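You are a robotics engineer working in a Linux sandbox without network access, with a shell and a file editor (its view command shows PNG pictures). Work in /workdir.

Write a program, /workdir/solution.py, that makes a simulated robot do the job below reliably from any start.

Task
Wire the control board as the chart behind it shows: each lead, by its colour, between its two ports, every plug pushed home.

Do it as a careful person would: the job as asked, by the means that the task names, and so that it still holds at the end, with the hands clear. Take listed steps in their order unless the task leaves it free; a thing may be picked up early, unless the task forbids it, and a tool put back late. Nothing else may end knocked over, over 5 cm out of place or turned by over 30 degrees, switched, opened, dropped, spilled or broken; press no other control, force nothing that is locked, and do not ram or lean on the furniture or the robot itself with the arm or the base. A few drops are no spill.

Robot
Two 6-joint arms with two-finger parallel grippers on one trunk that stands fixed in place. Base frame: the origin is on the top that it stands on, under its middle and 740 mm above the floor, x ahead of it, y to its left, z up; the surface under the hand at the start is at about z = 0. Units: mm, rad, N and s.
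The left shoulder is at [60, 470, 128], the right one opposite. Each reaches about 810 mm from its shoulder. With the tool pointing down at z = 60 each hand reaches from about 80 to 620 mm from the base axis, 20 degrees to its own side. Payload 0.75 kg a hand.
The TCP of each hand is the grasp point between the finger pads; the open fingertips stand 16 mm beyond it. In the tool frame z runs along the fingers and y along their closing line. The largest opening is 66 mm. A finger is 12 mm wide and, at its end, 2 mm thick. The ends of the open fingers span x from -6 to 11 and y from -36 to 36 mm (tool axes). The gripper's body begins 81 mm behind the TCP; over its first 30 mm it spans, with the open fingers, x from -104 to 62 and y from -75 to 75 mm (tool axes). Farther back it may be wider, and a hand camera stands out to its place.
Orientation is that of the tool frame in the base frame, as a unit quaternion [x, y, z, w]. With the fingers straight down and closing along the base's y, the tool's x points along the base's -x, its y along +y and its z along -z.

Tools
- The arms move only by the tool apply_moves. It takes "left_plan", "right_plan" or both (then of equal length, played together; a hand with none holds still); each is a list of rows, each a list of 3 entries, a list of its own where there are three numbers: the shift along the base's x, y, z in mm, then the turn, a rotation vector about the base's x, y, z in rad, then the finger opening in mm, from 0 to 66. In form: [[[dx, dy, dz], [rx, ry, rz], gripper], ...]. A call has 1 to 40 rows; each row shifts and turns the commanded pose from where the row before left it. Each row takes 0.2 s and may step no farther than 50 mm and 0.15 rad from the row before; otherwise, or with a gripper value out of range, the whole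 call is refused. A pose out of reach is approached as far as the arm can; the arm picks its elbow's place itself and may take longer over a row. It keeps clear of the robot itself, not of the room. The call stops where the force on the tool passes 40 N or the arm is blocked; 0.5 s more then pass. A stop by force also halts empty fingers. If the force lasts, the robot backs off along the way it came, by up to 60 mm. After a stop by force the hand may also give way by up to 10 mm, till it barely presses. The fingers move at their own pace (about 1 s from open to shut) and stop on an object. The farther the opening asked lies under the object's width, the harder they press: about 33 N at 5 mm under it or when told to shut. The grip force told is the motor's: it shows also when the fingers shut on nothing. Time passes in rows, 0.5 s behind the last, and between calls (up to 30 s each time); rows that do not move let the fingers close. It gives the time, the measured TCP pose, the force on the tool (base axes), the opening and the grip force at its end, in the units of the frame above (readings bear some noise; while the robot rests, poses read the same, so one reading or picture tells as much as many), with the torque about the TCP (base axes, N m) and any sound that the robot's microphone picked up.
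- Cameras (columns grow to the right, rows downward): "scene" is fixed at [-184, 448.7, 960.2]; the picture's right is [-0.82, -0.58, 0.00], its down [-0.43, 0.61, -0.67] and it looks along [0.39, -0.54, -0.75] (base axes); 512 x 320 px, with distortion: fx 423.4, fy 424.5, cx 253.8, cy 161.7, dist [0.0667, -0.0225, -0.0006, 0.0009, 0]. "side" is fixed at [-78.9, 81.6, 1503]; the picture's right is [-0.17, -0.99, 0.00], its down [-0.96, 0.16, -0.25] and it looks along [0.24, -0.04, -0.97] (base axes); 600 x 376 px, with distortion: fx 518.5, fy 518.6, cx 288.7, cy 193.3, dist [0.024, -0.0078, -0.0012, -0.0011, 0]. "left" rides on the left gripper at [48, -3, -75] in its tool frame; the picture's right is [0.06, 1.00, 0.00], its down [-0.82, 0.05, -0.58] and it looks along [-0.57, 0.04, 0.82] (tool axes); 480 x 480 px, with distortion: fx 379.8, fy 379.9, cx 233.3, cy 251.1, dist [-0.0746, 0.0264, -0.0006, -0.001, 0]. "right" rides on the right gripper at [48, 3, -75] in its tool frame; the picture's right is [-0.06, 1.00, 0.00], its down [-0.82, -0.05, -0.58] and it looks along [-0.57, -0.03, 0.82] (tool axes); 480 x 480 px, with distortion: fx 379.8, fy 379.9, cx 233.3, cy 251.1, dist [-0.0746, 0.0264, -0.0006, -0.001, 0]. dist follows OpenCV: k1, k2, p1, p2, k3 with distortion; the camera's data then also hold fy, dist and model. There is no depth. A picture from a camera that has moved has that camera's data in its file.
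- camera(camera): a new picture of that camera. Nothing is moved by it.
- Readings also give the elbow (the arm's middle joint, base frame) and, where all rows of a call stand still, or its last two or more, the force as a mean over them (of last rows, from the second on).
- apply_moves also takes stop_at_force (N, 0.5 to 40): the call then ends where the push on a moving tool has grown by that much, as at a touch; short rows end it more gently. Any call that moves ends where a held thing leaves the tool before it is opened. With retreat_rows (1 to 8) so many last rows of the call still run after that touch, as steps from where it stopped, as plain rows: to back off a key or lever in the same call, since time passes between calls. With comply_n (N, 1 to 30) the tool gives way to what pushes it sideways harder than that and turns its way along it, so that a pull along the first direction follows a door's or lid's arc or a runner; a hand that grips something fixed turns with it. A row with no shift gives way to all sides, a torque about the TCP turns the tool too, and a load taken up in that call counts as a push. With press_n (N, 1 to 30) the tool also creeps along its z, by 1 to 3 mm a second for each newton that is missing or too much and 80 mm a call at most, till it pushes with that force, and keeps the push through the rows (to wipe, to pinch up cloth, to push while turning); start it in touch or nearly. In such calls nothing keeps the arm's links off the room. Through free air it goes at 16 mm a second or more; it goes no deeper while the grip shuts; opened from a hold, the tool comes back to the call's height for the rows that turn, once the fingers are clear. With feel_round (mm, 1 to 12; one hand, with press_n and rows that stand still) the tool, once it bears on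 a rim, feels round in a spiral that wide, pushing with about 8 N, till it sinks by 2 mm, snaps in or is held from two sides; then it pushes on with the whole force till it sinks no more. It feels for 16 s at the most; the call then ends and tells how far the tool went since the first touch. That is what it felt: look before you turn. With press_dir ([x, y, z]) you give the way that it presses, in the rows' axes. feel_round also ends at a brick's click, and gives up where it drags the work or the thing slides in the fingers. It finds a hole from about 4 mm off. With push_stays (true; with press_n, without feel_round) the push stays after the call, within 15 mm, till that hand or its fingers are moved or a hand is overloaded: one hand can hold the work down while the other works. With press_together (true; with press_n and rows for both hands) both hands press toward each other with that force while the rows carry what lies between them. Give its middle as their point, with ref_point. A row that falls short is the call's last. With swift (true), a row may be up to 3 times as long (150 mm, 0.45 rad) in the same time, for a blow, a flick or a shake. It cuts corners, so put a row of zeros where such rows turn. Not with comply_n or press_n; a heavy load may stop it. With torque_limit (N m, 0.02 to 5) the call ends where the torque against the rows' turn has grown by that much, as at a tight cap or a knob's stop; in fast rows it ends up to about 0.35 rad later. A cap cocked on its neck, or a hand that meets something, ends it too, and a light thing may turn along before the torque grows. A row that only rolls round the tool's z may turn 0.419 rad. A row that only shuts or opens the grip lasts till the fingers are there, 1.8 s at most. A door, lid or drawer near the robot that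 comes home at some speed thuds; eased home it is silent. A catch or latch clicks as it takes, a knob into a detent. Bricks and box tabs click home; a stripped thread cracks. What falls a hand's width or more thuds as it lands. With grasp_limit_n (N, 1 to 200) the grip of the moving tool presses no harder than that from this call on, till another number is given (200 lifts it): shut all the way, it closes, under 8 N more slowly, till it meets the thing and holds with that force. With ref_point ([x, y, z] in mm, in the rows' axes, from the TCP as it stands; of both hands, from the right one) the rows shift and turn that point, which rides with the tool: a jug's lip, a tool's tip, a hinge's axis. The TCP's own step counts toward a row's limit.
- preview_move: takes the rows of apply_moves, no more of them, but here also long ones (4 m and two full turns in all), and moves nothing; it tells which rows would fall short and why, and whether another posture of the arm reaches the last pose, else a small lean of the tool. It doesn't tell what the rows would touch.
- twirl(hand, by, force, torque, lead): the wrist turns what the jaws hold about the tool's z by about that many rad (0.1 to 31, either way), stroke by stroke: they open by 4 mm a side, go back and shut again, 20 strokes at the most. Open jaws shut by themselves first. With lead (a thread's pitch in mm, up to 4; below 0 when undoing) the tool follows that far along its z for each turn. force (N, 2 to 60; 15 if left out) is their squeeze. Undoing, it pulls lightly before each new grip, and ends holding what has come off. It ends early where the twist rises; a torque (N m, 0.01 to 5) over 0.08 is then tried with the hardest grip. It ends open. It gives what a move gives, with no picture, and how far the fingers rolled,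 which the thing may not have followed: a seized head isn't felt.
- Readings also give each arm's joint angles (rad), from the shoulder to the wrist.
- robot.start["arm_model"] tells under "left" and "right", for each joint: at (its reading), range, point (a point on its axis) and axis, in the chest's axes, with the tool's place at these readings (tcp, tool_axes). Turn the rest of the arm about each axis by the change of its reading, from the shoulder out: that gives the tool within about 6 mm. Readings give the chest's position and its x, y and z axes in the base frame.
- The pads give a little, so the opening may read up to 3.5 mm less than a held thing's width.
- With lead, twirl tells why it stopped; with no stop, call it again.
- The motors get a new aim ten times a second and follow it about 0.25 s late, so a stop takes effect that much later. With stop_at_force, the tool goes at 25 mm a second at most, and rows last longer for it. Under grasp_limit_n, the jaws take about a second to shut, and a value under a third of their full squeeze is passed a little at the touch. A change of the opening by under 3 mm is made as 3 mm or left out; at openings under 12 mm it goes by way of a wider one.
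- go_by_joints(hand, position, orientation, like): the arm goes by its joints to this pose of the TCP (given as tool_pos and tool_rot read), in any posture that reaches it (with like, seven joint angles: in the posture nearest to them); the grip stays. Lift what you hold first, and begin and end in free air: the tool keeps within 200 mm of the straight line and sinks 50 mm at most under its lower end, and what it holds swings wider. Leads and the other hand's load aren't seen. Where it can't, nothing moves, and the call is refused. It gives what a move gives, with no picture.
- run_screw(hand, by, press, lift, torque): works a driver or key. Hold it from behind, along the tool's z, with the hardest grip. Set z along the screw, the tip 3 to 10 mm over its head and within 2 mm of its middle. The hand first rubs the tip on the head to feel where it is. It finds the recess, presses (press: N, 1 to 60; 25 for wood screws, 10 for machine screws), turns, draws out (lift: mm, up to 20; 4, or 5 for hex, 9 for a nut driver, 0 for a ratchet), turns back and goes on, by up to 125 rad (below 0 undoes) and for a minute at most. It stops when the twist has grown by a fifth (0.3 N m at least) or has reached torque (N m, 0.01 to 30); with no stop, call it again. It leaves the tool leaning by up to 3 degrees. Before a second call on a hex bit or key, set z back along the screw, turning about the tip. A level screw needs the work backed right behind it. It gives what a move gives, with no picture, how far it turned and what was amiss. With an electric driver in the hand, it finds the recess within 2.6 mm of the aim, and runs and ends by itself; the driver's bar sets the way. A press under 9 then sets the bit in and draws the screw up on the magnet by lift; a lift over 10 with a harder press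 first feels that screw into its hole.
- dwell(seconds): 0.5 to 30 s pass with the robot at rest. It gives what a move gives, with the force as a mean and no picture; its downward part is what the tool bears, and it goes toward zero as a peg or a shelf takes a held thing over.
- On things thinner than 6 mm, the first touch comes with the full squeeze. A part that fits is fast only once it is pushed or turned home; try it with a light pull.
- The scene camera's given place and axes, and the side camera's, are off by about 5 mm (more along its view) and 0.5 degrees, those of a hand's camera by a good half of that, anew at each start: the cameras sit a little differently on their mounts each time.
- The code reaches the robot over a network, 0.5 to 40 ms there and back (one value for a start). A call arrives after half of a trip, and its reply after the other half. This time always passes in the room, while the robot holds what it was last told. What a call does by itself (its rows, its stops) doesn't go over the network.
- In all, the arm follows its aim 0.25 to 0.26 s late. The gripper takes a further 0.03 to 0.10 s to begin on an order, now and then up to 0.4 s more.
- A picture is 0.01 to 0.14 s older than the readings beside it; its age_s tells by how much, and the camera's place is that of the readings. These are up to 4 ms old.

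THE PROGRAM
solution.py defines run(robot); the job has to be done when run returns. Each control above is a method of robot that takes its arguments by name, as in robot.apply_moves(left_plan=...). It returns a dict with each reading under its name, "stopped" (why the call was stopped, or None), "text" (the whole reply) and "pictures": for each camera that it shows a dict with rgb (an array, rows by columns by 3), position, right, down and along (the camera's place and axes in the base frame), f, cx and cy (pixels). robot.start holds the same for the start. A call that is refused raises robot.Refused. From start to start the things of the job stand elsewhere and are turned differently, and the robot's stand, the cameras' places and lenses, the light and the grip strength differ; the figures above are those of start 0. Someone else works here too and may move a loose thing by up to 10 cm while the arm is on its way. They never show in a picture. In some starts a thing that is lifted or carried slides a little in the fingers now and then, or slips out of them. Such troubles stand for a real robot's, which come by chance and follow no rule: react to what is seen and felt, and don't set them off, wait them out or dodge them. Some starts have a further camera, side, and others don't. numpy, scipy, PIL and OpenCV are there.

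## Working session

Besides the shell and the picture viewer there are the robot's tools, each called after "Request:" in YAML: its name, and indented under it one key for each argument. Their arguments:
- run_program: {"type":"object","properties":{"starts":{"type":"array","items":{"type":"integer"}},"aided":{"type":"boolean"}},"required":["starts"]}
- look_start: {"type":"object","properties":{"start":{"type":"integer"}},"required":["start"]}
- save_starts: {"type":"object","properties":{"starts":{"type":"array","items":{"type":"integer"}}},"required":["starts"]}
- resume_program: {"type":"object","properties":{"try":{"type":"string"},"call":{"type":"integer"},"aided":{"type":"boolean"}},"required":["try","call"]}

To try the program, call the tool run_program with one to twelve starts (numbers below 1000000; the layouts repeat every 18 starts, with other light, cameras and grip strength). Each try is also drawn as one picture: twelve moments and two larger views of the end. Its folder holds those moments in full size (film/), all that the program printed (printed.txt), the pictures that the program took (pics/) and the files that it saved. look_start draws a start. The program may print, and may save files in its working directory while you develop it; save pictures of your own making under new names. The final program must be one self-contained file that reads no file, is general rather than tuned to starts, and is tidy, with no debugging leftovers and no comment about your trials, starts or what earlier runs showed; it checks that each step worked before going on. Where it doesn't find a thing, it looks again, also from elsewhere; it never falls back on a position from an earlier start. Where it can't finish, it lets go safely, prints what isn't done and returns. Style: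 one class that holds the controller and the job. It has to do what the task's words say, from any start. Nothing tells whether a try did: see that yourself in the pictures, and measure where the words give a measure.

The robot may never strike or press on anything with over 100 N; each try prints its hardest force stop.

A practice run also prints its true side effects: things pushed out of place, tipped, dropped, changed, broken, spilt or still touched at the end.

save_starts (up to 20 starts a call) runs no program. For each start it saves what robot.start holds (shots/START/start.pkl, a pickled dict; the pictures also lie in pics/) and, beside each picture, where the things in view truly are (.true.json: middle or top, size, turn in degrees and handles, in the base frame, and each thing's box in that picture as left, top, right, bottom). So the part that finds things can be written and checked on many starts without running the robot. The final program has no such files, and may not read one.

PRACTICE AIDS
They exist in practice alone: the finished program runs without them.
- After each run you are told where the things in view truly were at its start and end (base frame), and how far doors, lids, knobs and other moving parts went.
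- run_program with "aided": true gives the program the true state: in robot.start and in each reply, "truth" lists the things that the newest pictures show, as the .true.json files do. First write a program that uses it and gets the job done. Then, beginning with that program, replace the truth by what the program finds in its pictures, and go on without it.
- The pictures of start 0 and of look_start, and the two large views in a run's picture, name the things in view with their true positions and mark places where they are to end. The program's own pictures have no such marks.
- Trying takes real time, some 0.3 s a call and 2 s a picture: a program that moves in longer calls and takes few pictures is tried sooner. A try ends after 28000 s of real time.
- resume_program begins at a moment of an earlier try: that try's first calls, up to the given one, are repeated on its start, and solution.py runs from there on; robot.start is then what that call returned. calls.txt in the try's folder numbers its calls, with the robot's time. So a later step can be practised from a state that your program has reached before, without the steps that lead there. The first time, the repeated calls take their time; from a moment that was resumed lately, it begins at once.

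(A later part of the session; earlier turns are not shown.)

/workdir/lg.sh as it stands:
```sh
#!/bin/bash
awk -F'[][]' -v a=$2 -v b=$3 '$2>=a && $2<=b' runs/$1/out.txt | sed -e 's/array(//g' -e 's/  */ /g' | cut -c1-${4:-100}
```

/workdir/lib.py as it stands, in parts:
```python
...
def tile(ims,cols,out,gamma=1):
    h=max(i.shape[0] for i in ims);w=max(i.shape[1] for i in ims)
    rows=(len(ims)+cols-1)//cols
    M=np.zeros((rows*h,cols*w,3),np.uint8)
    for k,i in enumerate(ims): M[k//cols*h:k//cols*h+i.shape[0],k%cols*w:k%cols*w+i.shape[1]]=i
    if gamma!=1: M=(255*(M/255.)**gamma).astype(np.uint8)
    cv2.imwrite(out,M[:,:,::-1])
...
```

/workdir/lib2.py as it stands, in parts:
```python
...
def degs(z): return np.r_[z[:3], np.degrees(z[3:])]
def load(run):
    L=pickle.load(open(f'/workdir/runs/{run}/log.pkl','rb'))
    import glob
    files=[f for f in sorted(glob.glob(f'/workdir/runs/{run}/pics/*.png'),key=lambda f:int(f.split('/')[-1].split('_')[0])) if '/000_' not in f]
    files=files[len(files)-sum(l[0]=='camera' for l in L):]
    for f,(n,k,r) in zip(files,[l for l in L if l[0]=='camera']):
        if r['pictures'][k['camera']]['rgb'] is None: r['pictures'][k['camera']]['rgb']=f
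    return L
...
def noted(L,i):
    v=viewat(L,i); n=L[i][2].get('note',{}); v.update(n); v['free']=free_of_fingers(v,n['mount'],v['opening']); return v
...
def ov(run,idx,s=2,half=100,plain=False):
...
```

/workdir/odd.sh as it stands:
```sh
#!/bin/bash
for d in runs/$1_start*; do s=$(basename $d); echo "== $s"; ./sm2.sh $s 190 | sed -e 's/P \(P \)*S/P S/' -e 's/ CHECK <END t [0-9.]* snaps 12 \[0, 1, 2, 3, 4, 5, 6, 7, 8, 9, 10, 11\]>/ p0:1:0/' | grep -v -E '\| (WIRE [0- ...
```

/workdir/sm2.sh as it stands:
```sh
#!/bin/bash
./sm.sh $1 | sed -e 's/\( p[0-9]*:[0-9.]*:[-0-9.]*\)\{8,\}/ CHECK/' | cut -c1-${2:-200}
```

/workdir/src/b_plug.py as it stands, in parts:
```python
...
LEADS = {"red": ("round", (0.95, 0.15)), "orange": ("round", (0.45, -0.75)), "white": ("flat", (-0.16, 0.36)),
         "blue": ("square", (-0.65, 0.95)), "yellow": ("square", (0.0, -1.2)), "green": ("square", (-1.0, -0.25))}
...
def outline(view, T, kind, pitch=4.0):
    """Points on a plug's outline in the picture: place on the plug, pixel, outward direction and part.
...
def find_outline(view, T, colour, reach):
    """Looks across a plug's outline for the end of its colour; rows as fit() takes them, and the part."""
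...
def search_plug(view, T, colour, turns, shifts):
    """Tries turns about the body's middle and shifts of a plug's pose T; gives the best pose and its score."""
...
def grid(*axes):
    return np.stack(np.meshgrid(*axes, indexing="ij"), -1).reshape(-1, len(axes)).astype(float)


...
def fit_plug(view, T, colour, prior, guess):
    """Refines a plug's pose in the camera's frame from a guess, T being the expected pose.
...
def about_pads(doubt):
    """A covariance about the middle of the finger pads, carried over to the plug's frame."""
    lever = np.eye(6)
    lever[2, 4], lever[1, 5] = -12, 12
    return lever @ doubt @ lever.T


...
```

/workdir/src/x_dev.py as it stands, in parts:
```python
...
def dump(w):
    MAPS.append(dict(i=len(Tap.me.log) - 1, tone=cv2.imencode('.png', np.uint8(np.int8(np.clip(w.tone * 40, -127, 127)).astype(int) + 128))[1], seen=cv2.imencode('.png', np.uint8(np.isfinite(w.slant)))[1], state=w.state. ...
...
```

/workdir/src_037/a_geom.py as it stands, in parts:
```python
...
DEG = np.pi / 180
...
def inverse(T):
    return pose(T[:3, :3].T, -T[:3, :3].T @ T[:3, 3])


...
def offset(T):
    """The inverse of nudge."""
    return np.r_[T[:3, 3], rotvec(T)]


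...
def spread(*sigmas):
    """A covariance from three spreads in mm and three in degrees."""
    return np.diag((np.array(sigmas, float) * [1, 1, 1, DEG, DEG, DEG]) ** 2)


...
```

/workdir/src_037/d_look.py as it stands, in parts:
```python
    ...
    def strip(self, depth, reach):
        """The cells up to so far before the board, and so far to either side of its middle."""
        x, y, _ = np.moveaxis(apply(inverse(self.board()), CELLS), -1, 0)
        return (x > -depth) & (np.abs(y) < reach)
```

Request:
run_program:
  starts: [5571,5589,5607,5625,5643,5661,5402,5404,5406,5408,5410,5412]
  aided: true

```text
start 5571: the program ran to its end; ended at 962 s after 614 calls; force stops 0; side effects: none; picture: runs/042_start5571/film.png
truly, at the start (base frame, mm): red lead middle [250.0, 166.0, 3.0]; red plug middle [239.0, 296.0, 6.0], turned 5.0 degrees; red plug middle [261.0, 36.0, 6.0], turned -175.0 degrees; blue lead middle [153.0, 130.0, 3.0]; blue plug middle [161.0, 262.0, 7.0], turned -3.0 degrees; blue plug middle [145.0, -2.0, 7.0], turned 177.0 degrees; white lead middle [335.0, 182.0, 3.0]; white plug middle [334.0, 312.0, 6.0], turned 1.0 degrees; white plug middle [337.0, 51.0, 6.0], turned -179.0 degrees; orange lead middle [294.0, -190.0, 3.0]; orange plug middle [305.0, -61.0, 6.0], turned -2.0 degrees; orange plug middle [286.0, -319.0, 6.0], turned -179.0 degrees; yellow lead middle [185.0, -165.0, 3.0]; yellow plug middle [185.0, -32.0, 7.0], turned 0.0 degrees; yellow plug middle [185.0, -297.0, 7.0], turned -180.0 degrees; green lead middle [297.0, -217.0, 5.0]
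truly, at the end (base frame, mm): red lead middle [283.0, 251.0, 20.0]; red plug middle [356.0, 292.0, 24.0], turned -89.0 degrees; red plug middle [355.0, 233.0, 25.0], turned -90.0 degrees; blue lead middle [288.0, 124.0, 18.0]; blue plug middle [357.0, 191.0, 24.0], turned -89.0 degrees; blue plug middle [357.0, 73.0, 24.0], turned -90.0 degrees; white lead middle [286.0, 74.0, 16.0]; white plug middle [355.0, 132.0, 24.0], turned -90.0 degrees; white plug middle [356.0, 31.0, 24.0], turned -90.0 degrees; orange lead middle [287.0, -69.0, 13.0]; orange plug middle [356.0, -10.0, 24.0], turned -91.0 degrees; orange plug middle [356.0, -111.0, 23.0], turned -91.0 degrees; yellow lead middle [288.0, -119.0, 18.0]; yellow plug middle [357.0, -53.0, 24.0], turned -90.0 degrees; yellow plug middle [358.0, -171.0, 24.0], turned -90.0 degrees; green lead middle [287.0, -236.0, 22.0]
All leads are wired.

start 5589: the program ran to its end; ended at 1125 s after 737 calls; force stops 0; side effects: none; picture: runs/042_start5589/film.png
truly, at the start (base frame, mm): red lead middle [250.0, 166.0, 3.0]; red plug middle [239.0, 296.0, 6.0], turned 5.0 degrees; red plug middle [261.0, 36.0, 6.0], turned -175.0 degrees; blue lead middle [153.0, 130.0, 3.0]; blue plug middle [161.0, 262.0, 7.0], turned -3.0 degrees; blue plug middle [145.0, -2.0, 7.0], turned 177.0 degrees; white lead middle [335.0, 182.0, 3.0]; white plug middle [334.0, 312.0, 6.0], turned 1.0 degrees; white plug middle [337.0, 51.0, 6.0], turned -179.0 degrees; orange lead middle [293.0, -190.0, 3.0]; orange plug middle [305.0, -61.0, 6.0], turned -2.0 degrees; orange plug middle [286.0, -319.0, 6.0], turned -179.0 degrees; yellow lead middle [185.0, -165.0, 3.0]; yellow plug middle [185.0, -33.0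, 7.0], turned 0.0 degrees; yellow plug middle [185.0, -297.0, 7.0], turned 180.0 degrees; green lead middle [296.0, -217.0, 5.0]
truly, at the end (base frame, mm): red lead middle [284.0, 250.0, 15.0]; red plug middle [356.0, 292.0, 24.0], turned -89.0 degrees; red plug middle [356.0, 232.0, 24.0], turned -88.0 degrees; blue lead middle [288.0, 124.0, 18.0]; blue plug middle [357.0, 191.0, 24.0], turned -90.0 degrees; blue plug middle [357.0, 73.0, 24.0], turned -90.0 degrees; white lead middle [286.0, 74.0, 15.0]; white plug middle [355.0, 132.0, 24.0], turned -90.0 degrees; white plug middle [355.0, 31.0, 24.0], turned -90.0 degrees; orange lead middle [288.0, -70.0, 13.0]; orange plug middle [356.0, -11.0, 24.0], turned -90.0 degrees; orange plug middle [356.0, -112.0, 24.0], turned -91.0 degrees; yellow lead middle [288.0, -119.0, 18.0]; yellow plug middle [357.0, -53.0, 24.0], turned -90.0 degrees; yellow plug middle [357.0, -171.0, 24.0], turned -91.0 degrees; green lead middle [287.0, -248.0, 19.0]
All leads are wired.

start 5607: the program ran to its end; ended at 818 s after 562 calls; force stops 0; side effects: none; picture: runs/042_start5607/film.png
truly, at the start (base frame, mm): red lead middle [250.0, 166.0, 3.0]; red plug middle [239.0, 296.0, 6.0], turned 5.0 degrees; red plug middle [261.0, 36.0, 6.0], turned -175.0 degrees; blue lead middle [153.0, 130.0, 3.0]; blue plug middle [161.0, 262.0, 7.0], turned -3.0 degrees; blue plug middle [145.0, -2.0, 7.0], turned 177.0 degrees; white lead middle [335.0, 182.0, 3.0]; white plug middle [334.0, 312.0, 6.0], turned 1.0 degrees; white plug middle [337.0, 51.0, 6.0], turned -179.0 degrees; orange lead middle [293.0, -190.0, 3.0]; orange plug middle [305.0, -61.0, 6.0], turned -2.0 degrees; orange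 plug middle [286.0, -319.0, 6.0], turned -179.0 degrees; yellow lead middle [185.0, -165.0, 3.0]; yellow plug middle [185.0, -33.0, 7.0], turned 0.0 degrees; yellow plug middle [185.0, -297.0, 7.0], turned 180.0 degrees; green lead middle [296.0, -217.0, 5.0]
truly, at the end (base frame, mm): red lead middle [284.0, 250.0, 16.0]; red plug middle [356.0, 292.0, 24.0], turned -89.0 degrees; red plug middle [356.0, 233.0, 24.0], turned -89.0 degrees; blue lead middle [288.0, 123.0, 18.0]; blue plug middle [357.0, 191.0, 24.0], turned -89.0 degrees; blue plug middle [357.0, 73.0, 24.0], turned -89.0 degrees; white lead middle [286.0, 76.0, 14.0]; white plug middle [355.0, 132.0, 24.0], turned -90.0 degrees; white plug middle [355.0, 31.0, 24.0], turned -90.0 degrees; orange lead middle [286.0, -69.0, 13.0]; orange plug middle [356.0, -11.0, 23.0], turned -90.0 degrees; orange plug middle [356.0, -112.0, 23.0], turned -91.0 degrees; yellow lead middle [288.0, -120.0, 18.0]; yellow plug middle [357.0, -53.0, 24.0], turned -89.0 degrees; yellow plug middle [357.0, -171.0, 24.0], turned -90.0 degrees; green lead middle [282.0, -251.0, 17.0]
All leads are wired.

start 5625: the program ran to its end; ended at 995 s after 664 calls; force stops 0; side effects: none; picture: runs/042_start5625/film.png
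truly, at the start (base frame, mm): red lead middle [250.0, 166.0, 3.0]; red plug middle [239.0, 296.0, 6.0], turned 5.0 degrees; red plug middle [261.0, 36.0, 6.0], turned -175.0 degrees; blue lead middle [153.0, 130.0, 3.0]; blue plug middle [161.0, 262.0, 7.0], turned -3.0 degrees; blue plug middle [145.0, -2.0, 7.0], turned 177.0 degrees; white lead middle [335.0, 182.0, 3.0]; white plug middle [334.0, 312.0, 6.0], turned 1.0 degrees; white plug middle [337.0, 51.0, 6.0], turned -179.0 degrees; orange lead middle [294.0, -190.0, 3.0]; orange plug middle [305.0, -61.0, 6.0], turned -2.0 degrees; orange plug middle [286.0, -319.0, 6.0], turned -179.0 degrees; yellow lead middle [185.0, -165.0, 3.0]; yellow plug middle [185.0, -32.0, 7.0], turned 0.0 degrees; yellow plug middle [185.0, -297.0, 7.0], turned -180.0 degrees; green lead middle [297.0, -217.0, 5.0]
truly, at the end (base frame, mm): red lead middle [284.0, 250.0, 17.0]; red plug middle [356.0, 292.0, 24.0], turned -90.0 degrees; red plug middle [355.0, 232.0, 24.0], turned -87.0 degrees; blue lead middle [288.0, 124.0, 18.0]; blue plug middle [357.0, 191.0, 24.0], turned -90.0 degrees; blue plug middle [357.0, 73.0, 24.0], turned -89.0 degrees; white lead middle [286.0, 76.0, 15.0]; white plug middle [355.0, 132.0, 24.0], turned -90.0 degrees; white plug middle [355.0, 31.0, 24.0], turned -89.0 degrees; orange lead middle [287.0, -69.0, 13.0]; orange plug middle [356.0, -11.0, 24.0], turned -90.0 degrees; orange plug middle [355.0, -111.0, 23.0], turned -91.0 degrees; yellow lead middle [288.0, -118.0, 17.0]; yellow plug middle [357.0, -53.0, 24.0], turned -91.0 degrees; yellow plug middle [358.0, -171.0, 24.0], turned -90.0 degrees; green lead middle [286.0, -234.0, 21.0]
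All leads are wired.

start 5643: the program ran to its end; ended at 1058 s after 699 calls; force stops 0; side effects: none; picture: runs/042_start5643/film.png
truly, at the start (base frame, mm): red lead middle [250.0, 166.0, 3.0]; red plug middle [239.0, 296.0, 6.0], turned 5.0 degrees; red plug middle [261.0, 36.0, 6.0], turned -175.0 degrees; blue lead middle [153.0, 130.0, 3.0]; blue plug middle [161.0, 262.0, 7.0], turned -3.0 degrees; blue plug middle [145.0, -2.0, 7.0], turned 177.0 degrees; white lead middle [335.0, 182.0, 3.0]; white plug middle [334.0, 312.0, 6.0], turned 1.0 degrees; white plug middle [337.0, 51.0, 6.0], turned -179.0 degrees; orange lead middle [293.0, -190.0, 3.0]; orange plug middle [305.0, -61.0, 6.0], turned -2.0 degrees; orange plug middle [286.0, -319.0, 6.0], turned -179.0 degrees; yellow lead middle [185.0, -165.0, 3.0]; yellow plug middle [185.0, -33.0, 7.0], turned 0.0 degrees; yellow plug middle [185.0, -297.0, 7.0], turned 180.0 degrees; green lead middle [296.0, -217.0, 5.0]
truly, at the end (base frame, mm): red lead middle [284.0, 251.0, 17.0]; red plug middle [356.0, 292.0, 24.0], turned -89.0 degrees; red plug middle [356.0, 233.0, 24.0], turned -91.0 degrees; blue lead middle [288.0, 124.0, 18.0]; blue plug middle [357.0, 191.0, 24.0], turned -89.0 degrees; blue plug middle [357.0, 73.0, 24.0], turned -89.0 degrees; white lead middle [286.0, 77.0, 13.0]; white plug middle [355.0, 132.0, 24.0], turned -90.0 degrees; white plug middle [355.0, 31.0, 23.0], turned -90.0 degrees; orange lead middle [289.0, -72.0, 12.0]; orange plug middle [356.0, -11.0, 23.0], turned -91.0 degrees; orange plug middle [356.0, -112.0, 24.0], turned -91.0 degrees; yellow lead middle [288.0, -119.0, 19.0]; yellow plug middle [357.0, -53.0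, 24.0], turned -90.0 degrees; yellow plug middle [357.0, -171.0, 25.0], turned -90.0 degrees; green lead middle [295.0, -237.0, 18.0]
All leads are wired.

start 5661: the program ran to its end; ended at 1059 s after 727 calls; force stops 0; side effects: none; picture: runs/042_start5661/film.png
truly, at the start (base frame, mm): red lead middle [250.0, 166.0, 3.0]; red plug middle [239.0, 296.0, 6.0], turned 5.0 degrees; red plug middle [261.0, 36.0, 6.0], turned -175.0 degrees; blue lead middle [153.0, 130.0, 3.0]; blue plug middle [161.0, 262.0, 7.0], turned -3.0 degrees; blue plug middle [145.0, -2.0, 7.0], turned 177.0 degrees; white lead middle [335.0, 182.0, 3.0]; white plug middle [334.0, 312.0, 6.0], turned 1.0 degrees; white plug middle [337.0, 51.0, 6.0], turned -179.0 degrees; orange lead middle [293.0, -190.0, 3.0]; orange plug middle [305.0, -61.0, 6.0], turned -2.0 degrees; orange plug middle [286.0, -319.0, 6.0], turned -179.0 degrees; yellow lead middle [185.0, -165.0, 3.0]; yellow plug middle [185.0, -33.0, 7.0], turned 0.0 degrees; yellow plug middle [185.0, -297.0, 7.0], turned 180.0 degrees; green lead middle [296.0, -217.0, 5.0]
truly, at the end (base frame, mm): red lead middle [284.0, 250.0, 16.0]; red plug middle [356.0, 292.0, 24.0], turned -90.0 degrees; red plug middle [356.0, 232.0, 24.0], turned -88.0 degrees; blue lead middle [288.0, 124.0, 18.0]; blue plug middle [357.0, 191.0, 24.0], turned -89.0 degrees; blue plug middle [357.0, 73.0, 24.0], turned -89.0 degrees; white lead middle [285.0, 76.0, 16.0]; white plug middle [355.0, 132.0, 24.0], turned -90.0 degrees; white plug middle [355.0, 31.0, 24.0], turned -90.0 degrees; orange lead middle [288.0, -72.0, 12.0]; orange plug middle [355.0, -11.0, 23.0], turned -91.0 degrees; orange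 plug middle [356.0, -112.0, 24.0], turned -90.0 degrees; yellow lead middle [288.0, -119.0, 17.0]; yellow plug middle [357.0, -53.0, 24.0], turned -90.0 degrees; yellow plug middle [357.0, -171.0, 24.0], turned -90.0 degrees; green lead middle [286.0, -254.0, 17.0]
All leads are wired.

start 5402: the program ran to its end; ended at 946 s after 636 calls; force stops 0; side effects: none; picture: runs/042_start5402/film.png
truly, at the start (base frame, mm): red lead middle [302.0, 133.0, 3.0]; red plug middle [304.0, 264.0, 6.0], turned -1.0 degrees; red plug middle [301.0, 3.0, 6.0], turned 179.0 degrees; blue lead middle [183.0, 108.0, 3.0]; blue plug middle [181.0, 241.0, 7.0], turned 1.0 degrees; blue plug middle [186.0, -24.0, 7.0], turned -179.0 degrees; white lead middle [350.0, 191.0, 3.0]; white plug middle [343.0, 321.0, 6.0], turned 3.0 degrees; white plug middle [358.0, 60.0, 6.0], turned -177.0 degrees; orange lead middle [358.0, -277.0, 3.0]; orange plug middle [347.0, -146.0, 6.0], turned 5.0 degrees; orange plug middle [368.0, -407.0, 6.0], turned -175.0 degrees; yellow lead middle [180.0, -196.0, 3.0]; yellow plug middle [131.0, -73.0, 7.0], turned 22.0 degrees; yellow plug middle [229.0, -319.0, 7.0], turned -158.0 degrees; green lead middle [305.0, -264.0, 3.0]
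truly, at the end (base frame, mm): red lead middle [334.0, 200.0, 15.0]; red plug middle [406.0, 242.0, 24.0], turned -90.0 degrees; red plug middle [406.0, 182.0, 23.0], turned -88.0 degrees; blue lead middle [338.0, 75.0, 18.0]; blue plug middle [408.0, 141.0, 24.0], turned -90.0 degrees; blue plug middle [407.0, 23.0, 24.0], turned -90.0 degrees; white lead middle [336.0, 24.0, 15.0]; white plug middle [405.0, 82.0, 24.0], turned -90.0 degrees; white plug middle [405.0, -19.0, 24.0], turned -90.0 degrees; orange lead middle [336.0, -120.0, 14.0]; orange plug middle [406.0, -61.0, 23.0], turned -91.0 degrees; orange plug middle [406.0, -162.0, 23.0], turned -90.0 degrees; yellow lead middle [338.0, -169.0, 17.0]; yellow plug middle [407.0, -103.0, 24.0], turned -90.0 degrees; yellow plug middle [407.0, -221.0, 24.0], turned -90.0 degrees; green lead middle [332.0, -299.0, 16.0]
All leads are wired.

start 5404: the program ran to its end; ended at 929 s after 648 calls; force stops 0; side effects: none; picture: runs/042_start5404/film.png
truly, at the start (base frame, mm): red lead middle [353.0, 40.0, 3.0]; red plug middle [324.0, 167.0, 7.0], turned 14.0 degrees; red plug middle [382.0, -88.0, 6.0], turned -167.0 degrees; blue lead middle [192.0, 68.0, 3.0]; blue plug middle [190.0, 200.0, 7.0], turned 1.0 degrees; blue plug middle [193.0, -65.0, 7.0], turned -179.0 degrees; white lead middle [343.0, 155.0, 3.0]; white plug middle [356.0, 285.0, 6.0], turned -6.0 degrees; white plug middle [329.0, 25.0, 6.0], turned 174.0 degrees; orange lead middle [325.0, -224.0, 3.0]; orange plug middle [326.0, -93.0, 6.0], turned -1.0 degrees; orange plug middle [323.0, -355.0, 6.0], turned 179.0 degrees; yellow lead middle [152.0, -124.0, 3.0]; yellow plug middle [136.0, 8.0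, 7.0], turned 7.0 degrees; yellow plug middle [167.0, -255.0, 7.0], turned -173.0 degrees; green lead middle [261.0, -172.0, 3.0]
truly, at the end (base frame, mm): red lead middle [333.0, 206.0, 15.0]; red plug middle [405.0, 242.0, 25.0], turned -91.0 degrees; red plug middle [405.0, 183.0, 23.0], turned -89.0 degrees; blue lead middle [338.0, 75.0, 18.0]; blue plug middle [407.0, 141.0, 24.0], turned -90.0 degrees; blue plug middle [407.0, 23.0, 24.0], turned -90.0 degrees; white lead middle [336.0, 23.0, 16.0]; white plug middle [405.0, 82.0, 24.0], turned -90.0 degrees; white plug middle [406.0, -19.0, 24.0], turned -90.0 degrees; orange lead middle [336.0, -118.0, 15.0]; orange plug middle [406.0, -61.0, 24.0], turned -91.0 degrees; orange plug middle [406.0, -162.0, 24.0], turned -90.0 degrees; yellow lead middle [338.0, -169.0, 18.0]; yellow plug middle [408.0, -103.0, 24.0], turned -90.0 degrees; yellow plug middle [408.0, -221.0, 24.0], turned -90.0 degrees; green lead middle [333.0, -301.0, 17.0]
All leads are wired.

start 5406: the program ran to its end; ended at 874 s after 627 calls; force stops 0; side effects: none; picture: runs/042_start5406/film.png
truly, at the start (base frame, mm): red lead middle [291.0, 22.0, 3.0]; red plug middle [302.0, 152.0, 6.0], turned -5.0 degrees; red plug middle [279.0, -108.0, 6.0], turned 175.0 degrees; blue lead middle [245.0, 45.0, 3.0]; blue plug middle [255.0, 177.0, 7.0], turned -4.0 degrees; blue plug middle [235.0, -87.0, 7.0], turned 176.0 degrees; white lead middle [332.0, 12.0, 3.0]; white plug middle [335.0, 142.0, 6.0], turned -1.0 degrees; white plug middle [329.0, -119.0, 6.0], turned 179.0 degrees; orange lead middle [372.0, -378.0, 3.0]; orange plug middle [348.0, -250.0, 6.0], turned 10.0 degrees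; orange plug middle [394.0, -507.0, 6.0], turned -170.0 degrees; yellow lead middle [257.0, -339.0, 3.0]; yellow plug middle [255.0, -206.0, 7.0], turned 1.0 degrees; yellow plug middle [258.0, -471.0, 7.0], turned -179.0 degrees; green lead middle [327.0, -340.0, 3.0]
truly, at the end (base frame, mm): red lead middle [334.0, 100.0, 14.0]; red plug middle [406.0, 142.0, 24.0], turned -90.0 degrees; red plug middle [405.0, 82.0, 23.0], turned -88.0 degrees; blue lead middle [338.0, -26.0, 18.0]; blue plug middle [407.0, 41.0, 24.0], turned -90.0 degrees; blue plug middle [407.0, -77.0, 24.0], turned -90.0 degrees; white lead middle [337.0, -77.0, 13.0]; white plug middle [405.0, -18.0, 24.0], turned -90.0 degrees; white plug middle [405.0, -119.0, 24.0], turned -90.0 degrees; orange lead middle [338.0, -223.0, 15.0]; orange plug middle [406.0, -161.0, 24.0], turned -91.0 degrees; orange plug middle [406.0, -262.0, 24.0], turned -90.0 degrees; yellow lead middle [338.0, -269.0, 18.0]; yellow plug middle [407.0, -203.0, 24.0], turned -90.0 degrees; yellow plug middle [408.0, -321.0, 24.0], turned -90.0 degrees; green lead middle [332.0, -400.0, 16.0]
All leads are wired.

start 5408: the program ran to its end; ended at 1095 s after 774 calls; force stops 0; side effects: none; picture: runs/042_start5408/film.png
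truly, at the start (base frame, mm): red lead middle [290.0, 134.0, 3.0]; red plug middle [287.0, 265.0, 6.0], turned 1.0 degrees; red plug middle [293.0, 4.0, 6.0], turned -179.0 degrees; blue lead middle [174.0, 92.0, 3.0]; blue plug middle [197.0, 222.0, 7.0], turned -10.0 degrees; blue plug middle [150.0, -39.0, 7.0], turned 170.0 degrees; white lead middle [361.0, 187.0, 3.0]; white plug middle [366.0, 317.0, 6.0], turned -2.0 degrees; white plug middle [355.0, 56.0, 6.0], turned 178.0 degrees; orange lead middle [336.0, -160.0, 4.0]; orange plug middle [354.0, -32.0, 6.0], turned -7.0 degrees; orange plug middle [334.0, -286.0, 7.0], turned -172.0 degrees; yellow lead middle [183.0, -199.0, 3.0]; yellow plug middle [237.0, -77.0, 7.0], turned -24.0 degrees; yellow plug middle [129.0, -320.0, 7.0], turned 156.0 degrees; green lead middle [308.0, -249.0, 4.0]
truly, at the end (base frame, mm): red lead middle [334.0, 200.0, 15.0]; red plug middle [406.0, 242.0, 24.0], turned -90.0 degrees; red plug middle [406.0, 182.0, 24.0], turned -88.0 degrees; blue lead middle [338.0, 74.0, 18.0]; blue plug middle [407.0, 141.0, 24.0], turned -90.0 degrees; blue plug middle [407.0, 23.0, 24.0], turned -89.0 degrees; white lead middle [336.0, 25.0, 16.0]; white plug middle [405.0, 82.0, 24.0], turned -90.0 degrees; white plug middle [406.0, -19.0, 24.0], turned -90.0 degrees; orange lead middle [339.0, -126.0, 15.0]; orange plug middle [405.0, -62.0, 24.0], turned -89.0 degrees; orange plug middle [406.0, -162.0, 24.0], turned -90.0 degrees; yellow lead middle [338.0, -170.0, 23.0]; yellow plug middle [407.0, -103.0, 24.0], turned -90.0 degrees; yellow plug middle [407.0, -221.0, 24.0], turned -90.0 degrees; green lead middle [332.0, -295.0, 13.0]
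All leads are wired.

start 5410: the program ran to its end; ended at 1021 s after 705 calls; force stops 0; side effects: none; picture: runs/042_start5410/film.png
truly, at the start (base frame, mm): red lead middle [360.0, 182.0, 4.0]; red plug middle [350.0, 314.0, 6.0], turned 8.0 degrees; red plug middle [387.0, 55.0, 6.0], turned -173.0 degrees; blue lead middle [155.0, 58.0, 3.0]; blue plug middle [109.0, 181.0, 7.0], turned 18.0 degrees; blue plug middle [191.0, -71.0, 7.0], turned -162.0 degrees; white lead middle [371.0, 76.0, 3.0]; white plug middle [365.0, 206.0, 6.0], turned 3.0 degrees; white plug middle [378.0, -55.0, 6.0], turned -177.0 degrees; orange lead middle [314.0, -142.0, 3.0]; orange plug middle [285.0, -14.0, 6.0], turned 13.0 degrees; orange plug middle [343.0, -269.0, 6.0], turned -167.0 degrees; yellow lead middle [199.0, -90.0, 5.0]; yellow plug middle [146.0, 30.0, 7.0], turned 22.0 degrees; yellow plug middle [244.0, -216.0, 7.0], turned -158.0 degrees; green lead middle [281.0, -215.0, 3.0]
truly, at the end (base frame, mm): red lead middle [334.0, 202.0, 14.0]; red plug middle [406.0, 242.0, 24.0], turned -89.0 degrees; red plug middle [406.0, 183.0, 24.0], turned -89.0 degrees; blue lead middle [338.0, 75.0, 18.0]; blue plug middle [407.0, 141.0, 24.0], turned -90.0 degrees; blue plug middle [407.0, 23.0, 24.0], turned -89.0 degrees; white lead middle [336.0, 23.0, 15.0]; white plug middle [405.0, 82.0, 24.0], turned -90.0 degrees; white plug middle [405.0, -19.0, 24.0], turned -90.0 degrees; orange lead middle [336.0, -120.0, 16.0]; orange plug middle [406.0, -61.0, 24.0], turned -89.0 degrees; orange plug middle [406.0, -162.0, 24.0], turned -90.0 degrees; yellow lead middle [338.0, -168.0, 20.0]; yellow plug middle [407.0, -103.0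, 24.0], turned -91.0 degrees; yellow plug middle [407.0, -221.0, 24.0], turned -90.0 degrees; green lead middle [333.0, -301.0, 17.0]
All leads are wired.

start 5412: the program ran to its end; ended at 999 s after 653 calls; force stops 0; side effects: none; picture: runs/042_start5412/film.png
truly, at the start (base frame, mm): red lead middle [282.0, 147.0, 3.0]; red plug middle [284.0, 278.0, 6.0], turned -1.0 degrees; red plug middle [279.0, 16.0, 6.0], turned 179.0 degrees; blue lead middle [151.0, 44.0, 3.0]; blue plug middle [124.0, 173.0, 7.0], turned 12.0 degrees; blue plug middle [178.0, -86.0, 7.0], turned -168.0 degrees; white lead middle [362.0, 155.0, 3.0]; white plug middle [336.0, 283.0, 6.0], turned 11.0 degrees; white plug middle [387.0, 27.0, 6.0], turned -169.0 degrees; orange lead middle [363.0, -238.0, 3.0]; orange plug middle [333.0, -111.0, 6.0], turned 13.0 degrees; orange plug middle [392.0, -365.0, 6.0], turned -167.0 degrees; yellow lead middle [162.0, -113.0, 9.0]; yellow plug middle [174.0, 18.0, 7.0], turned -6.0 degrees; yellow plug middle [149.0, -245.0, 7.0], turned 174.0 degrees; green lead middle [224.0, -183.0, 3.0]
truly, at the end (base frame, mm): red lead middle [334.0, 200.0, 15.0]; red plug middle [406.0, 242.0, 24.0], turned -89.0 degrees; red plug middle [406.0, 183.0, 24.0], turned -88.0 degrees; blue lead middle [338.0, 74.0, 18.0]; blue plug middle [407.0, 141.0, 24.0], turned -90.0 degrees; blue plug middle [407.0, 23.0, 24.0], turned -90.0 degrees; white lead middle [336.0, 24.0, 15.0]; white plug middle [405.0, 82.0, 24.0], turned -90.0 degrees; white plug middle [405.0, -19.0, 24.0], turned -90.0 degrees; orange lead middle [336.0, -119.0, 15.0]; orange plug middle [406.0, -61.0, 24.0], turned -91.0 degrees; orange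 plug middle [406.0, -162.0, 24.0], turned -90.0 degrees; yellow lead middle [338.0, -169.0, 23.0]; yellow plug middle [408.0, -103.0, 24.0], turned -90.0 degrees; yellow plug middle [408.0, -221.0, 24.0], turned -90.0 degrees; green lead middle [333.0, -301.0, 17.0]
All leads are wired.
```

```bash
cd /workdir; ./odd.sh 042 | cut -c1-170; grep -H -E ' tilt ' runs/042_*/out.txt | cut -c6-
```

```text
== 042_start5402
[187] white -94 207 60 t 291 <NO WAY inf 213.43840151597357>
[190] white -94 206 60 t 301 <NO WAY inf 186.92459895808045>
[192] white -94 206 60 t 304 <NO WAY inf 212.03838430194935>
[194] white -93 206 60 t 307 <NO WAY inf 203.79068661098054>
[196] white -95 205 60 t 310 <NO WAY inf None>
[198] white -95 205 60 t 313 | SHIFT 38 right UNPLUG p5:0.8:-0.2 g14.9 <!! heard: pop>
[557] yellow -259 -74 138 t 827 | WIRE 69 right 7 0 g14.9 P S CHECK <END t 914.0 snaps 13 [0, 1, 2, 3, 4, 5, 6, 7, 8, 9, 10, 11]>
== 042_start5404
[69] red -34 -64 -78 -98 222 102 t 136 | WIRE 83 left 0 0 g11.6 P p0:1.0:-4.4 S p0:0.98:0.3
== 042_start5406
== 042_start5408
[423] yellow -298 -292 -119 -178 -29 61 t 653 | WIRE 92 right 7 0 g14.9 P P P P P P P P
== 042_start5410
[291] orange -152 73 90 t 459 | WIRE 61 right 6 0 g11.3 P P p6:1.0:-3.7 p6:1.0:-3.7 S p6:1.0:0.9
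== 042_start5412
== 042_start5571
== 042_start5589
[357] orange -64 -55 85 -85 -348 -95 t 640 | WIRE 193 right 6 0 g11.4 P p6:1.0:-5.4 S p6:1.0:0.8
== 042_start5607
[227] orange -58 -52 84 -85 -348 -96 t 382 | WIRE 172 right 6 0 g11.3 P p6:1.0:-4.1 S p6:1.0:0.2
== 042_start5625
[312] orange -58 -52 84 -86 -346 -96 t 545 | WIRE 210 right 6 0 g11.5 P S p6:1.0:-0.7 p6:1.0:0.7
== 042_start5643
[272] green -117 -96 78 t 490 | WIRE 49 right 10 0 g12.0 <tipped 55 -80.0 -40.0 0.0>
[424] red -156 82 -102 t 707 | WIRE 55 left 1 0 g11.5 P p1:0.92:-4. S p1:0.9:0.9
== 042_start5661
[218] green -163 -174 102 -1 -386 -36 t 414 | WIRE 304 right 11 0 g14.8 P P P p11:1.0:-2.3 S p11:1.0:1.
[308] green -111 -100 72 t 524 | WIRE 48 right 10 0 g11.9 <tipped 55 -80.0 0.0 30.0>
[390] orange -166 -223 -114 t 641 | WIRE 71 right 8 12 g11.2 P p8:0.68:-4.2 S p8:0.5:1.1
042_start5571/out.txt:[265]    tilt 45 32
042_start5589/out.txt:[322]    tilt 43 32
042_start5643/out.txt:[274]    tilt 89 0
042_start5661/out.txt:[310]    tilt 89 0
```

```bash
cd /workdir && ./lg.sh 042_start5408 423 560 110 | grep -v crept | head -75; python - <<'E'
from lib2 import *
L=load('042_start5408'); idx=[i for i in range(423,500) if L[i][0]=='camera']
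ims=ov('042_start5408',idx[:8],s=2,half=100)
tile(ims,4,'v/a.png')
E
```

```text
[423] LEAD yellow [[-297.6, -291.5, -119.4]), [-178.5, -29. , 60.6])] t 652.6
[423] WIRE 92 right 7 0 [-178.5 -29. -200. -104. -234.1 -208.5]
[425] lying 0.95 0 [-0.6 1.1 0.4] [-0.4 1.7]
[427] lying 1.0 0 [-0.7 1.4 -0.5] [0.7 0.4]
[432] lying 1.08 0 [-0.3 0.9 -0. ] [-0.5 -0.7]
[433] gripped 14.9
[435] held 0.97 [ 0.7 -0. -0.4 -0.4 -0.3 0.5]
[438] held 0.76 [ 1.2 -0.1 0. -0.2 -1.1 -1.8]
[441] marks 4
[444] push 4 [-0.1 -0.5 -0.4] [-12.6, -7.2, 1.6]
[445] push 8 [ 0.1 -0.4 -0.3] [-16.8, -6.5, 1.3]
[448] held 0.75 [ 0.4 -0.2 -0.7 -0.3 2.4 -0.3]
[451] marks 4
[455] push 4 [ 0.8 -0.3 0.8] [-11.6, -6.8, 1.3]
[456] push 8 [ 0.8 -0. 0.2] [-15.5, -5.3, 2.4]
[457] push 12 [2. 0.5 0. ] [-19.2, -3.9, 1.5]
[458] push 16 [ 2.1 0.1 -0.9] [-22.6, -5.3, -0.7]
[461] held 0.75 [ 0. -0.1 0.3 -0.4 -2.4 -0.3]
[464] marks 4
[467] push 4 [ 1.4 -0.7 0.6] [-9.0, -2.8, 0.2]
[468] push 8 [ 1.4 -0.7 0.8] [-16.4, -7.5, 0.7]
[469] push 12 [ 1.6 -0.2 0.4] [-20.2, -5.3, 0.4]
[472] held 0.86 [ 0.3 -0.1 -0.2 -0.4 0.3 0.1]
[475] marks 4
[478] push 4 [ 0.7 -0.6 -1.1] [-10.4, -7.7, 1.4]
[479] push 8 [ 1.5 -0.1 -1.6] [-19.4, -8.8, 2.3]
[480] push 12 [ 1.2 -0.7 -2.7] [-21.5, -7.8, 0.8]
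[483] held 0.83 [ 0. -0. 0.1 -0.2 -1.4 -0.3]
[486] marks 4
[490] push 4 [1.7 2.1 1.4] [-9.0, -3.2, 1.0]
[491] push 8 [ 1.7 2.6 -0.3] [-18.1, -8.0, 0.9]
[492] push 12 [ 1.9 2.4 -0.5] [-20.4, -4.9, 1.9]
[493] push 16 [ 2.8 3. -1.2] [-26.4, -9.5, -1.5]
[496] held 0.86 [-0.2 -0. 0.4 -0.3 -2.9 -0.2]
[499] marks 4
[502] push 4 [ 2.1 -1.1 1. ] [-9.9, -5.8, 0.2]
[503] push 8 [ 1.8 -0.4 -0.3] [-18.4, -8.9, 2.2]
[504] push 12 [ 2.1 -0.8 -0.7] [-21.1, -7.3, 0.9]
[505] push 16 [ 2.6 -0.9 -1.6] [-25.1, -5.0, -0.5]
[508] held 0.76 [-0. -0.2 0.4 -0.3 -3.2 -0. ]
[511] marks 4
[514] push 4 [ 2.4 -1.7 2.3] [-8.8, -6.0, 0.6]
[515] push 8 [ 2.4 -1.7 1.6] [-18.5, -7.1, 0.4]
[516] push 12 [ 1.7 -1. 1.6] [-20.8, -4.7, 1.9]
[519] held 0.84 [ 0.1 -0. 0.3 -0.2 -3.1 0. ]
[522] marks 5
[525] push 4 [ 1.2 -1.4 -1.9] [-10.3, -6.3, 0.9]
[526] push 8 [ 1.4 -1.2 -1.5] [-19.1, -8.6, 2.7]
[527] push 12 [ 1.6 -1.1 -1.9] [-24.5, -9.3, 3.0]
[536] LEAD yellow [[-166.6, -23.9, 42.6]), [-382.4, -211.1, -155.4])] t 768.4
[536] SHIFT 20 right 16.0 239.67908247328057 [-177.3 -33.7 -168.8 -68.4 -158.6 -58.1] 44.671486486486465
[544] pinched 14.9
[554] LEAD yellow [[-392.2, -218.4, -161.4]), [-158.9, -56.8, 42.6])] t 801.7
[554] WIRE 118 right 7 0 [-158.9 -56.8 -279.2 -148.6]
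[556] lying 0.98 0 [-0.8 2.4 -1.3] [-1.4 1.3]
[558] lying 1.0 0 [ 0.3 1.4 -0. ] [ 0.5 -0.8]
```

View /workdir/v/a.png

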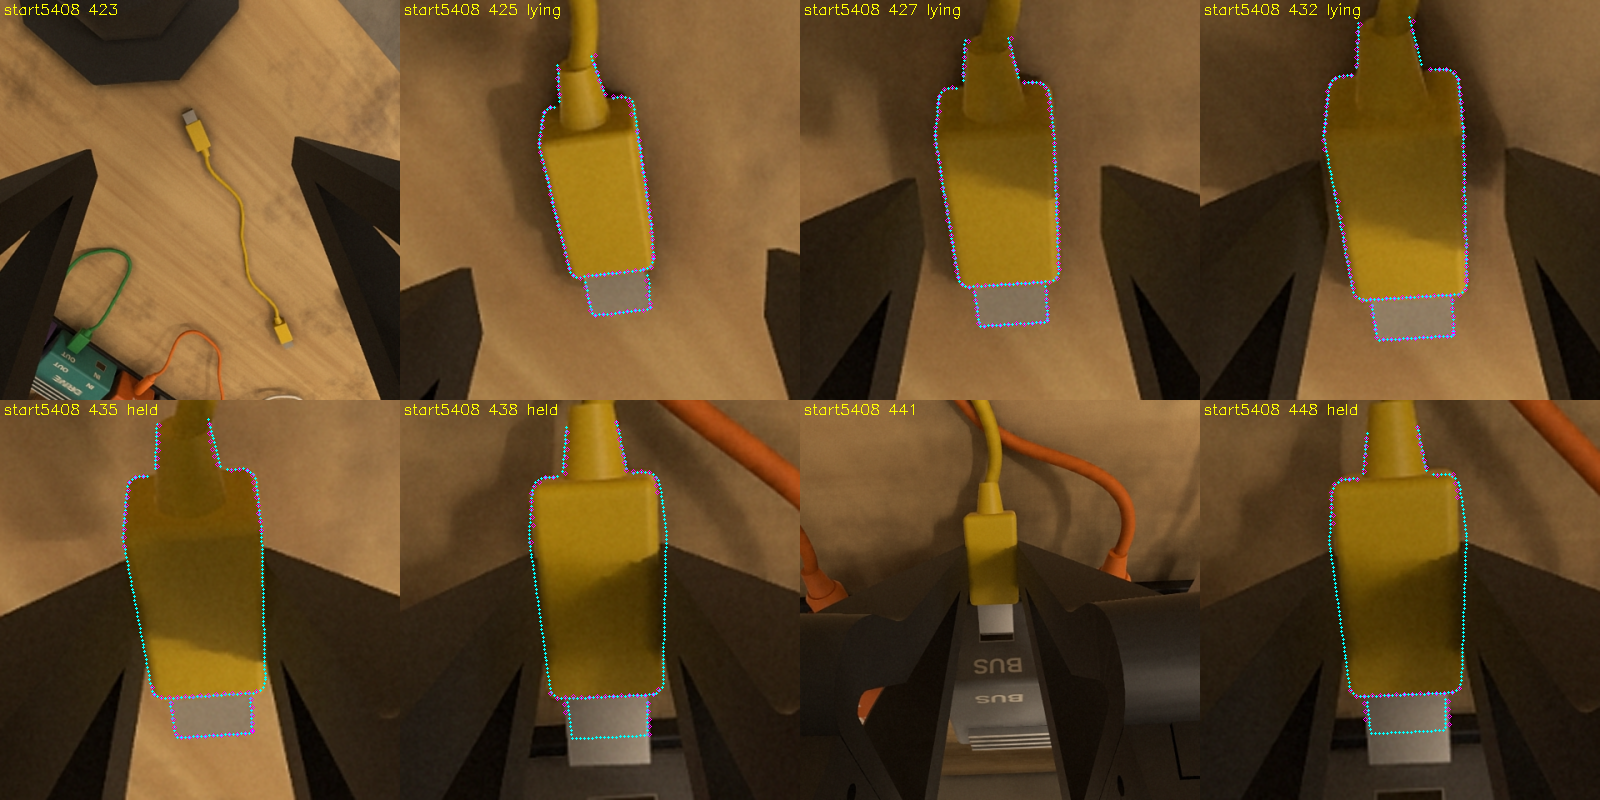

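```bash
cd /workdir && cat > t_held.py <<'E'
from lib2 import *
import glob,sys
from multiprocessing import Pool
def nose_share(v,T,col):
    e,f=outline(v,T,LEADS[col][0]),find_outline(v,T,col,1.5)
    return (np.sum(f[:,8]==2) if len(f) else 0)/max(np.sum(e[:,7]==2),1)
def one(run):
    L=load(run); out=[]
    for i,l in enumerate(L):
        if l[0]=='camera' and l[2].get('note',{}).get('stage')=='held':
            v=noted(L,i); col=v['col']; e=v['plug']
            seen,share=fit_plug(v,e,col,about_pads(spread(1,.3,.4,.7,5,.7)),e)
            guess,_=search_plug(v,e,col,grid([0],np.arange(-36,37,4)*DEG,[0]),grid(np.arange(-10,10.1,.8),[0],np.arange(-7,4.1,1.2)))
            sl,more=fit_plug(v,guess,col,spread(3,.3,2,.7,5,.7),guess); slip=offset(inverse(e)@sl)
            out.append((run,i,col,share,more,nose_share(v,seen,col),nose_share(v,sl,col),degs(slip)[[0,2,4]],more-share-0.1-0.02*np.linalg.norm(slip[:3])-0.01*abs(slip[4])/DEG))
    return out
if __name__=='__main__':
    runs=[os.path.basename(d) for d in sorted(glob.glob('runs/042_*')+glob.glob('runs/036_*'))] if (os:=__import__('os')) else 0
    R=[r for o in Pool(4).map(one,runs) for r in o]; pickle.dump(R,open('held.pkl','wb'))
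    print(len(R),np.percentile([r[3] for r in R],[1,5,10,25,50]))
    for r in R:
        if np.abs(r[7]/[2,2,7]).max()>1 or r[0]=='042_start5408' and 430<r[1]<530: print(r[0][4:],r[1],r[2],'%.2f %.2f nose %.2f %.2f'%r[3:7],np.round(r[7]),'%.2f'%r[8])
E
nproc; time python t_held.py | head -70
```

```text
2
663 [0.7  0.87 0.92 1.   1.03]
start221 367 red 1.04 0.96 nose 1.00 1.00 [ 2. -2. -3.] -0.26
start237 284 white 0.61 0.73 nose 1.00 0.00 [10. -6. 21.] -0.43
start5406 366 red 1.09 1.14 nose 1.00 1.00 [ 2. -2. -2.] -0.13
start5408 435 yellow 1.00 1.00 nose 1.00 1.00 [ 1. -1. -1.] -0.13
start5408 438 yellow 0.78 1.00 nose 0.26 1.00 [  0.   3. -27.] -0.21
start5408 448 yellow 0.80 1.00 nose 0.17 1.00 [ -0.   4. -33.] -0.30
start5408 461 yellow 0.81 1.00 nose 0.11 1.00 [ -1.   5. -34.] -0.34
start5408 472 yellow 0.89 1.03 nose 0.22 1.00 [ -1.   4. -31.] -0.35
start5408 483 yellow 0.86 1.00 nose 0.26 1.00 [ -1.   5. -31.] -0.36
start5408 496 yellow 0.89 0.97 nose 0.05 0.87 [ -3.   8. -38.] -0.55
start5408 508 yellow 0.83 1.03 nose 0.33 1.00 [ -2.   6. -30.] -0.33
start5408 519 yellow 0.89 0.94 nose 0.45 0.97 [ -3.   8. -34.] -0.57
real	1m30.409s
user	2m55.188s
sys	0m1.541s
```

```bash
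cd /workdir && python - <<'E'
import pickle,numpy as np
R=pickle.load(open('held.pkl','rb'))
for c in ('red','orange','white','blue','yellow','green'):
    A=np.array([r[3:7] for r in R if r[2]==c and not(r[0]=='042_start5408' and 436<r[1]<530)])
    print(c,len(A),'body',np.round(np.percentile(A[:,0],[0,2,10,50]),2),'nose',np.round(np.percentile(A[:,2],[0,2,10,50]),2),'max gain nose',np.round((A[:,3]-A[:,2]).max(),2))
for r in R:
    if (r[3]<0.8 or r[5]<0.65) and r[0]!='042_start5408': print(r[0][4:],r[1],r[2],'%.2f %.2f nose %.2f %.2f'%r[3:7],np.round(r[7]))
E
grep -h -E 'held' runs/03[0-8]_*/out.txt runs/042_*/out.txt | python -c "
import sys,re
for l in sys.stdin:
    m=re.search(r'held ([0-9.]+) \[(.*)\]',l)
    if m:
        z=[float(x) for x in m.group(2).split()]
        if abs(z[0])>3 or abs(z[2])>3 or abs(z[4])>10: print(l.strip()[:80])
" | sed 's/  */ /g' | head -40
```

```text
red 108 body [0.78 0.89 0.93 1.  ] nose [0.5  0.58 0.82 1.  ] max gain nose 0.1
orange 105 body [0.78 0.82 0.89 1.  ] nose [0.12 0.67 0.83 1.  ] max gain nose 0.33
white 114 body [0.61 0.66 0.89 1.02] nose [0.27 0.85 0.95 1.  ] max gain nose 0.73
blue 114 body [0.74 0.98 1.   1.05] nose [0.84 0.9  1.   1.  ] max gain nose 0.05
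yellow 111 body [0.63 0.68 0.98 1.05] nose [0.95 1.   1.   1.  ] max gain nose 0.0
green 103 body [0.97 1.   1.   1.05] nose [1. 1. 1. 1.] max gain nose 0.0
start216 536 blue 0.74 0.74 nose 1.00 1.00 [ 1. -1. -1.]
start219 380 white 0.64 0.61 nose 1.00 1.00 [ 1. -0. -0.]
start219 487 red 1.00 1.04 nose 0.57 0.57 [ 0. -0. -0.]
start221 114 orange 1.00 1.03 nose 0.12 0.17 [ 0. -0.  0.]
start223 222 white 0.71 0.73 nose 1.00 1.00 [ 0. -0.  1.]
start223 376 red 1.00 1.04 nose 0.57 0.67 [-1.  1.  1.]
start226 178 white 1.09 1.06 nose 0.64 0.79 [ 0.  0. -3.]
start226 232 white 0.62 0.61 nose 1.00 1.00 [ 1. -1.  0.]
start226 473 yellow 0.67 0.69 nose 1.00 1.00 [ 2. -2. -2.]
start230 93 orange 0.78 0.77 nose 1.00 1.00 [-1.  1.  1.]
start230 204 white 1.08 1.06 nose 0.27 1.00 [-1.  0.  4.]
start233 520 yellow 0.68 0.69 nose 1.00 1.00 [ 0. -0. -1.]
start237 284 white 0.61 0.73 nose 1.00 0.00 [10. -6. 21.]
start237 445 yellow 0.63 0.63 nose 1.00 1.00 [ 0. -0.  0.]
start237 495 red 1.08 1.12 nose 0.50 0.50 [ 1. -1. -1.]
start5402 434 red 0.78 1.03 nose 1.00 1.00 [ 1. -1. -2.]
start5402 568 yellow 0.72 0.71 nose 1.00 1.00 [ 1. -1. -1.]
start5404 81 red 1.00 1.00 nose 0.60 0.40 [-0.  0.  1.]
start5404 568 yellow 0.68 0.68 nose 1.00 1.00 [ 0. -0. -0.]
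start5410 496 yellow 0.71 0.71 nose 1.00 1.00 [ 1. -1. -1.]
start5571 141 white 0.74 0.77 nose 1.00 1.00 [-0.  0.  0.]
start5625 530 yellow 0.79 0.81 nose 1.00 1.00 [ 0. -0. -0.]
[496] held 1.11 [ 0.2 -0.1 4.2 0. -18.6 -0.5]
[588] held 1.0 [ -0.3 0.2 2.2 0. -13.1 0.8]
[712] held 1.0 [ -0.1 0. 2.2 0.6 -12.6 -0. ]
```

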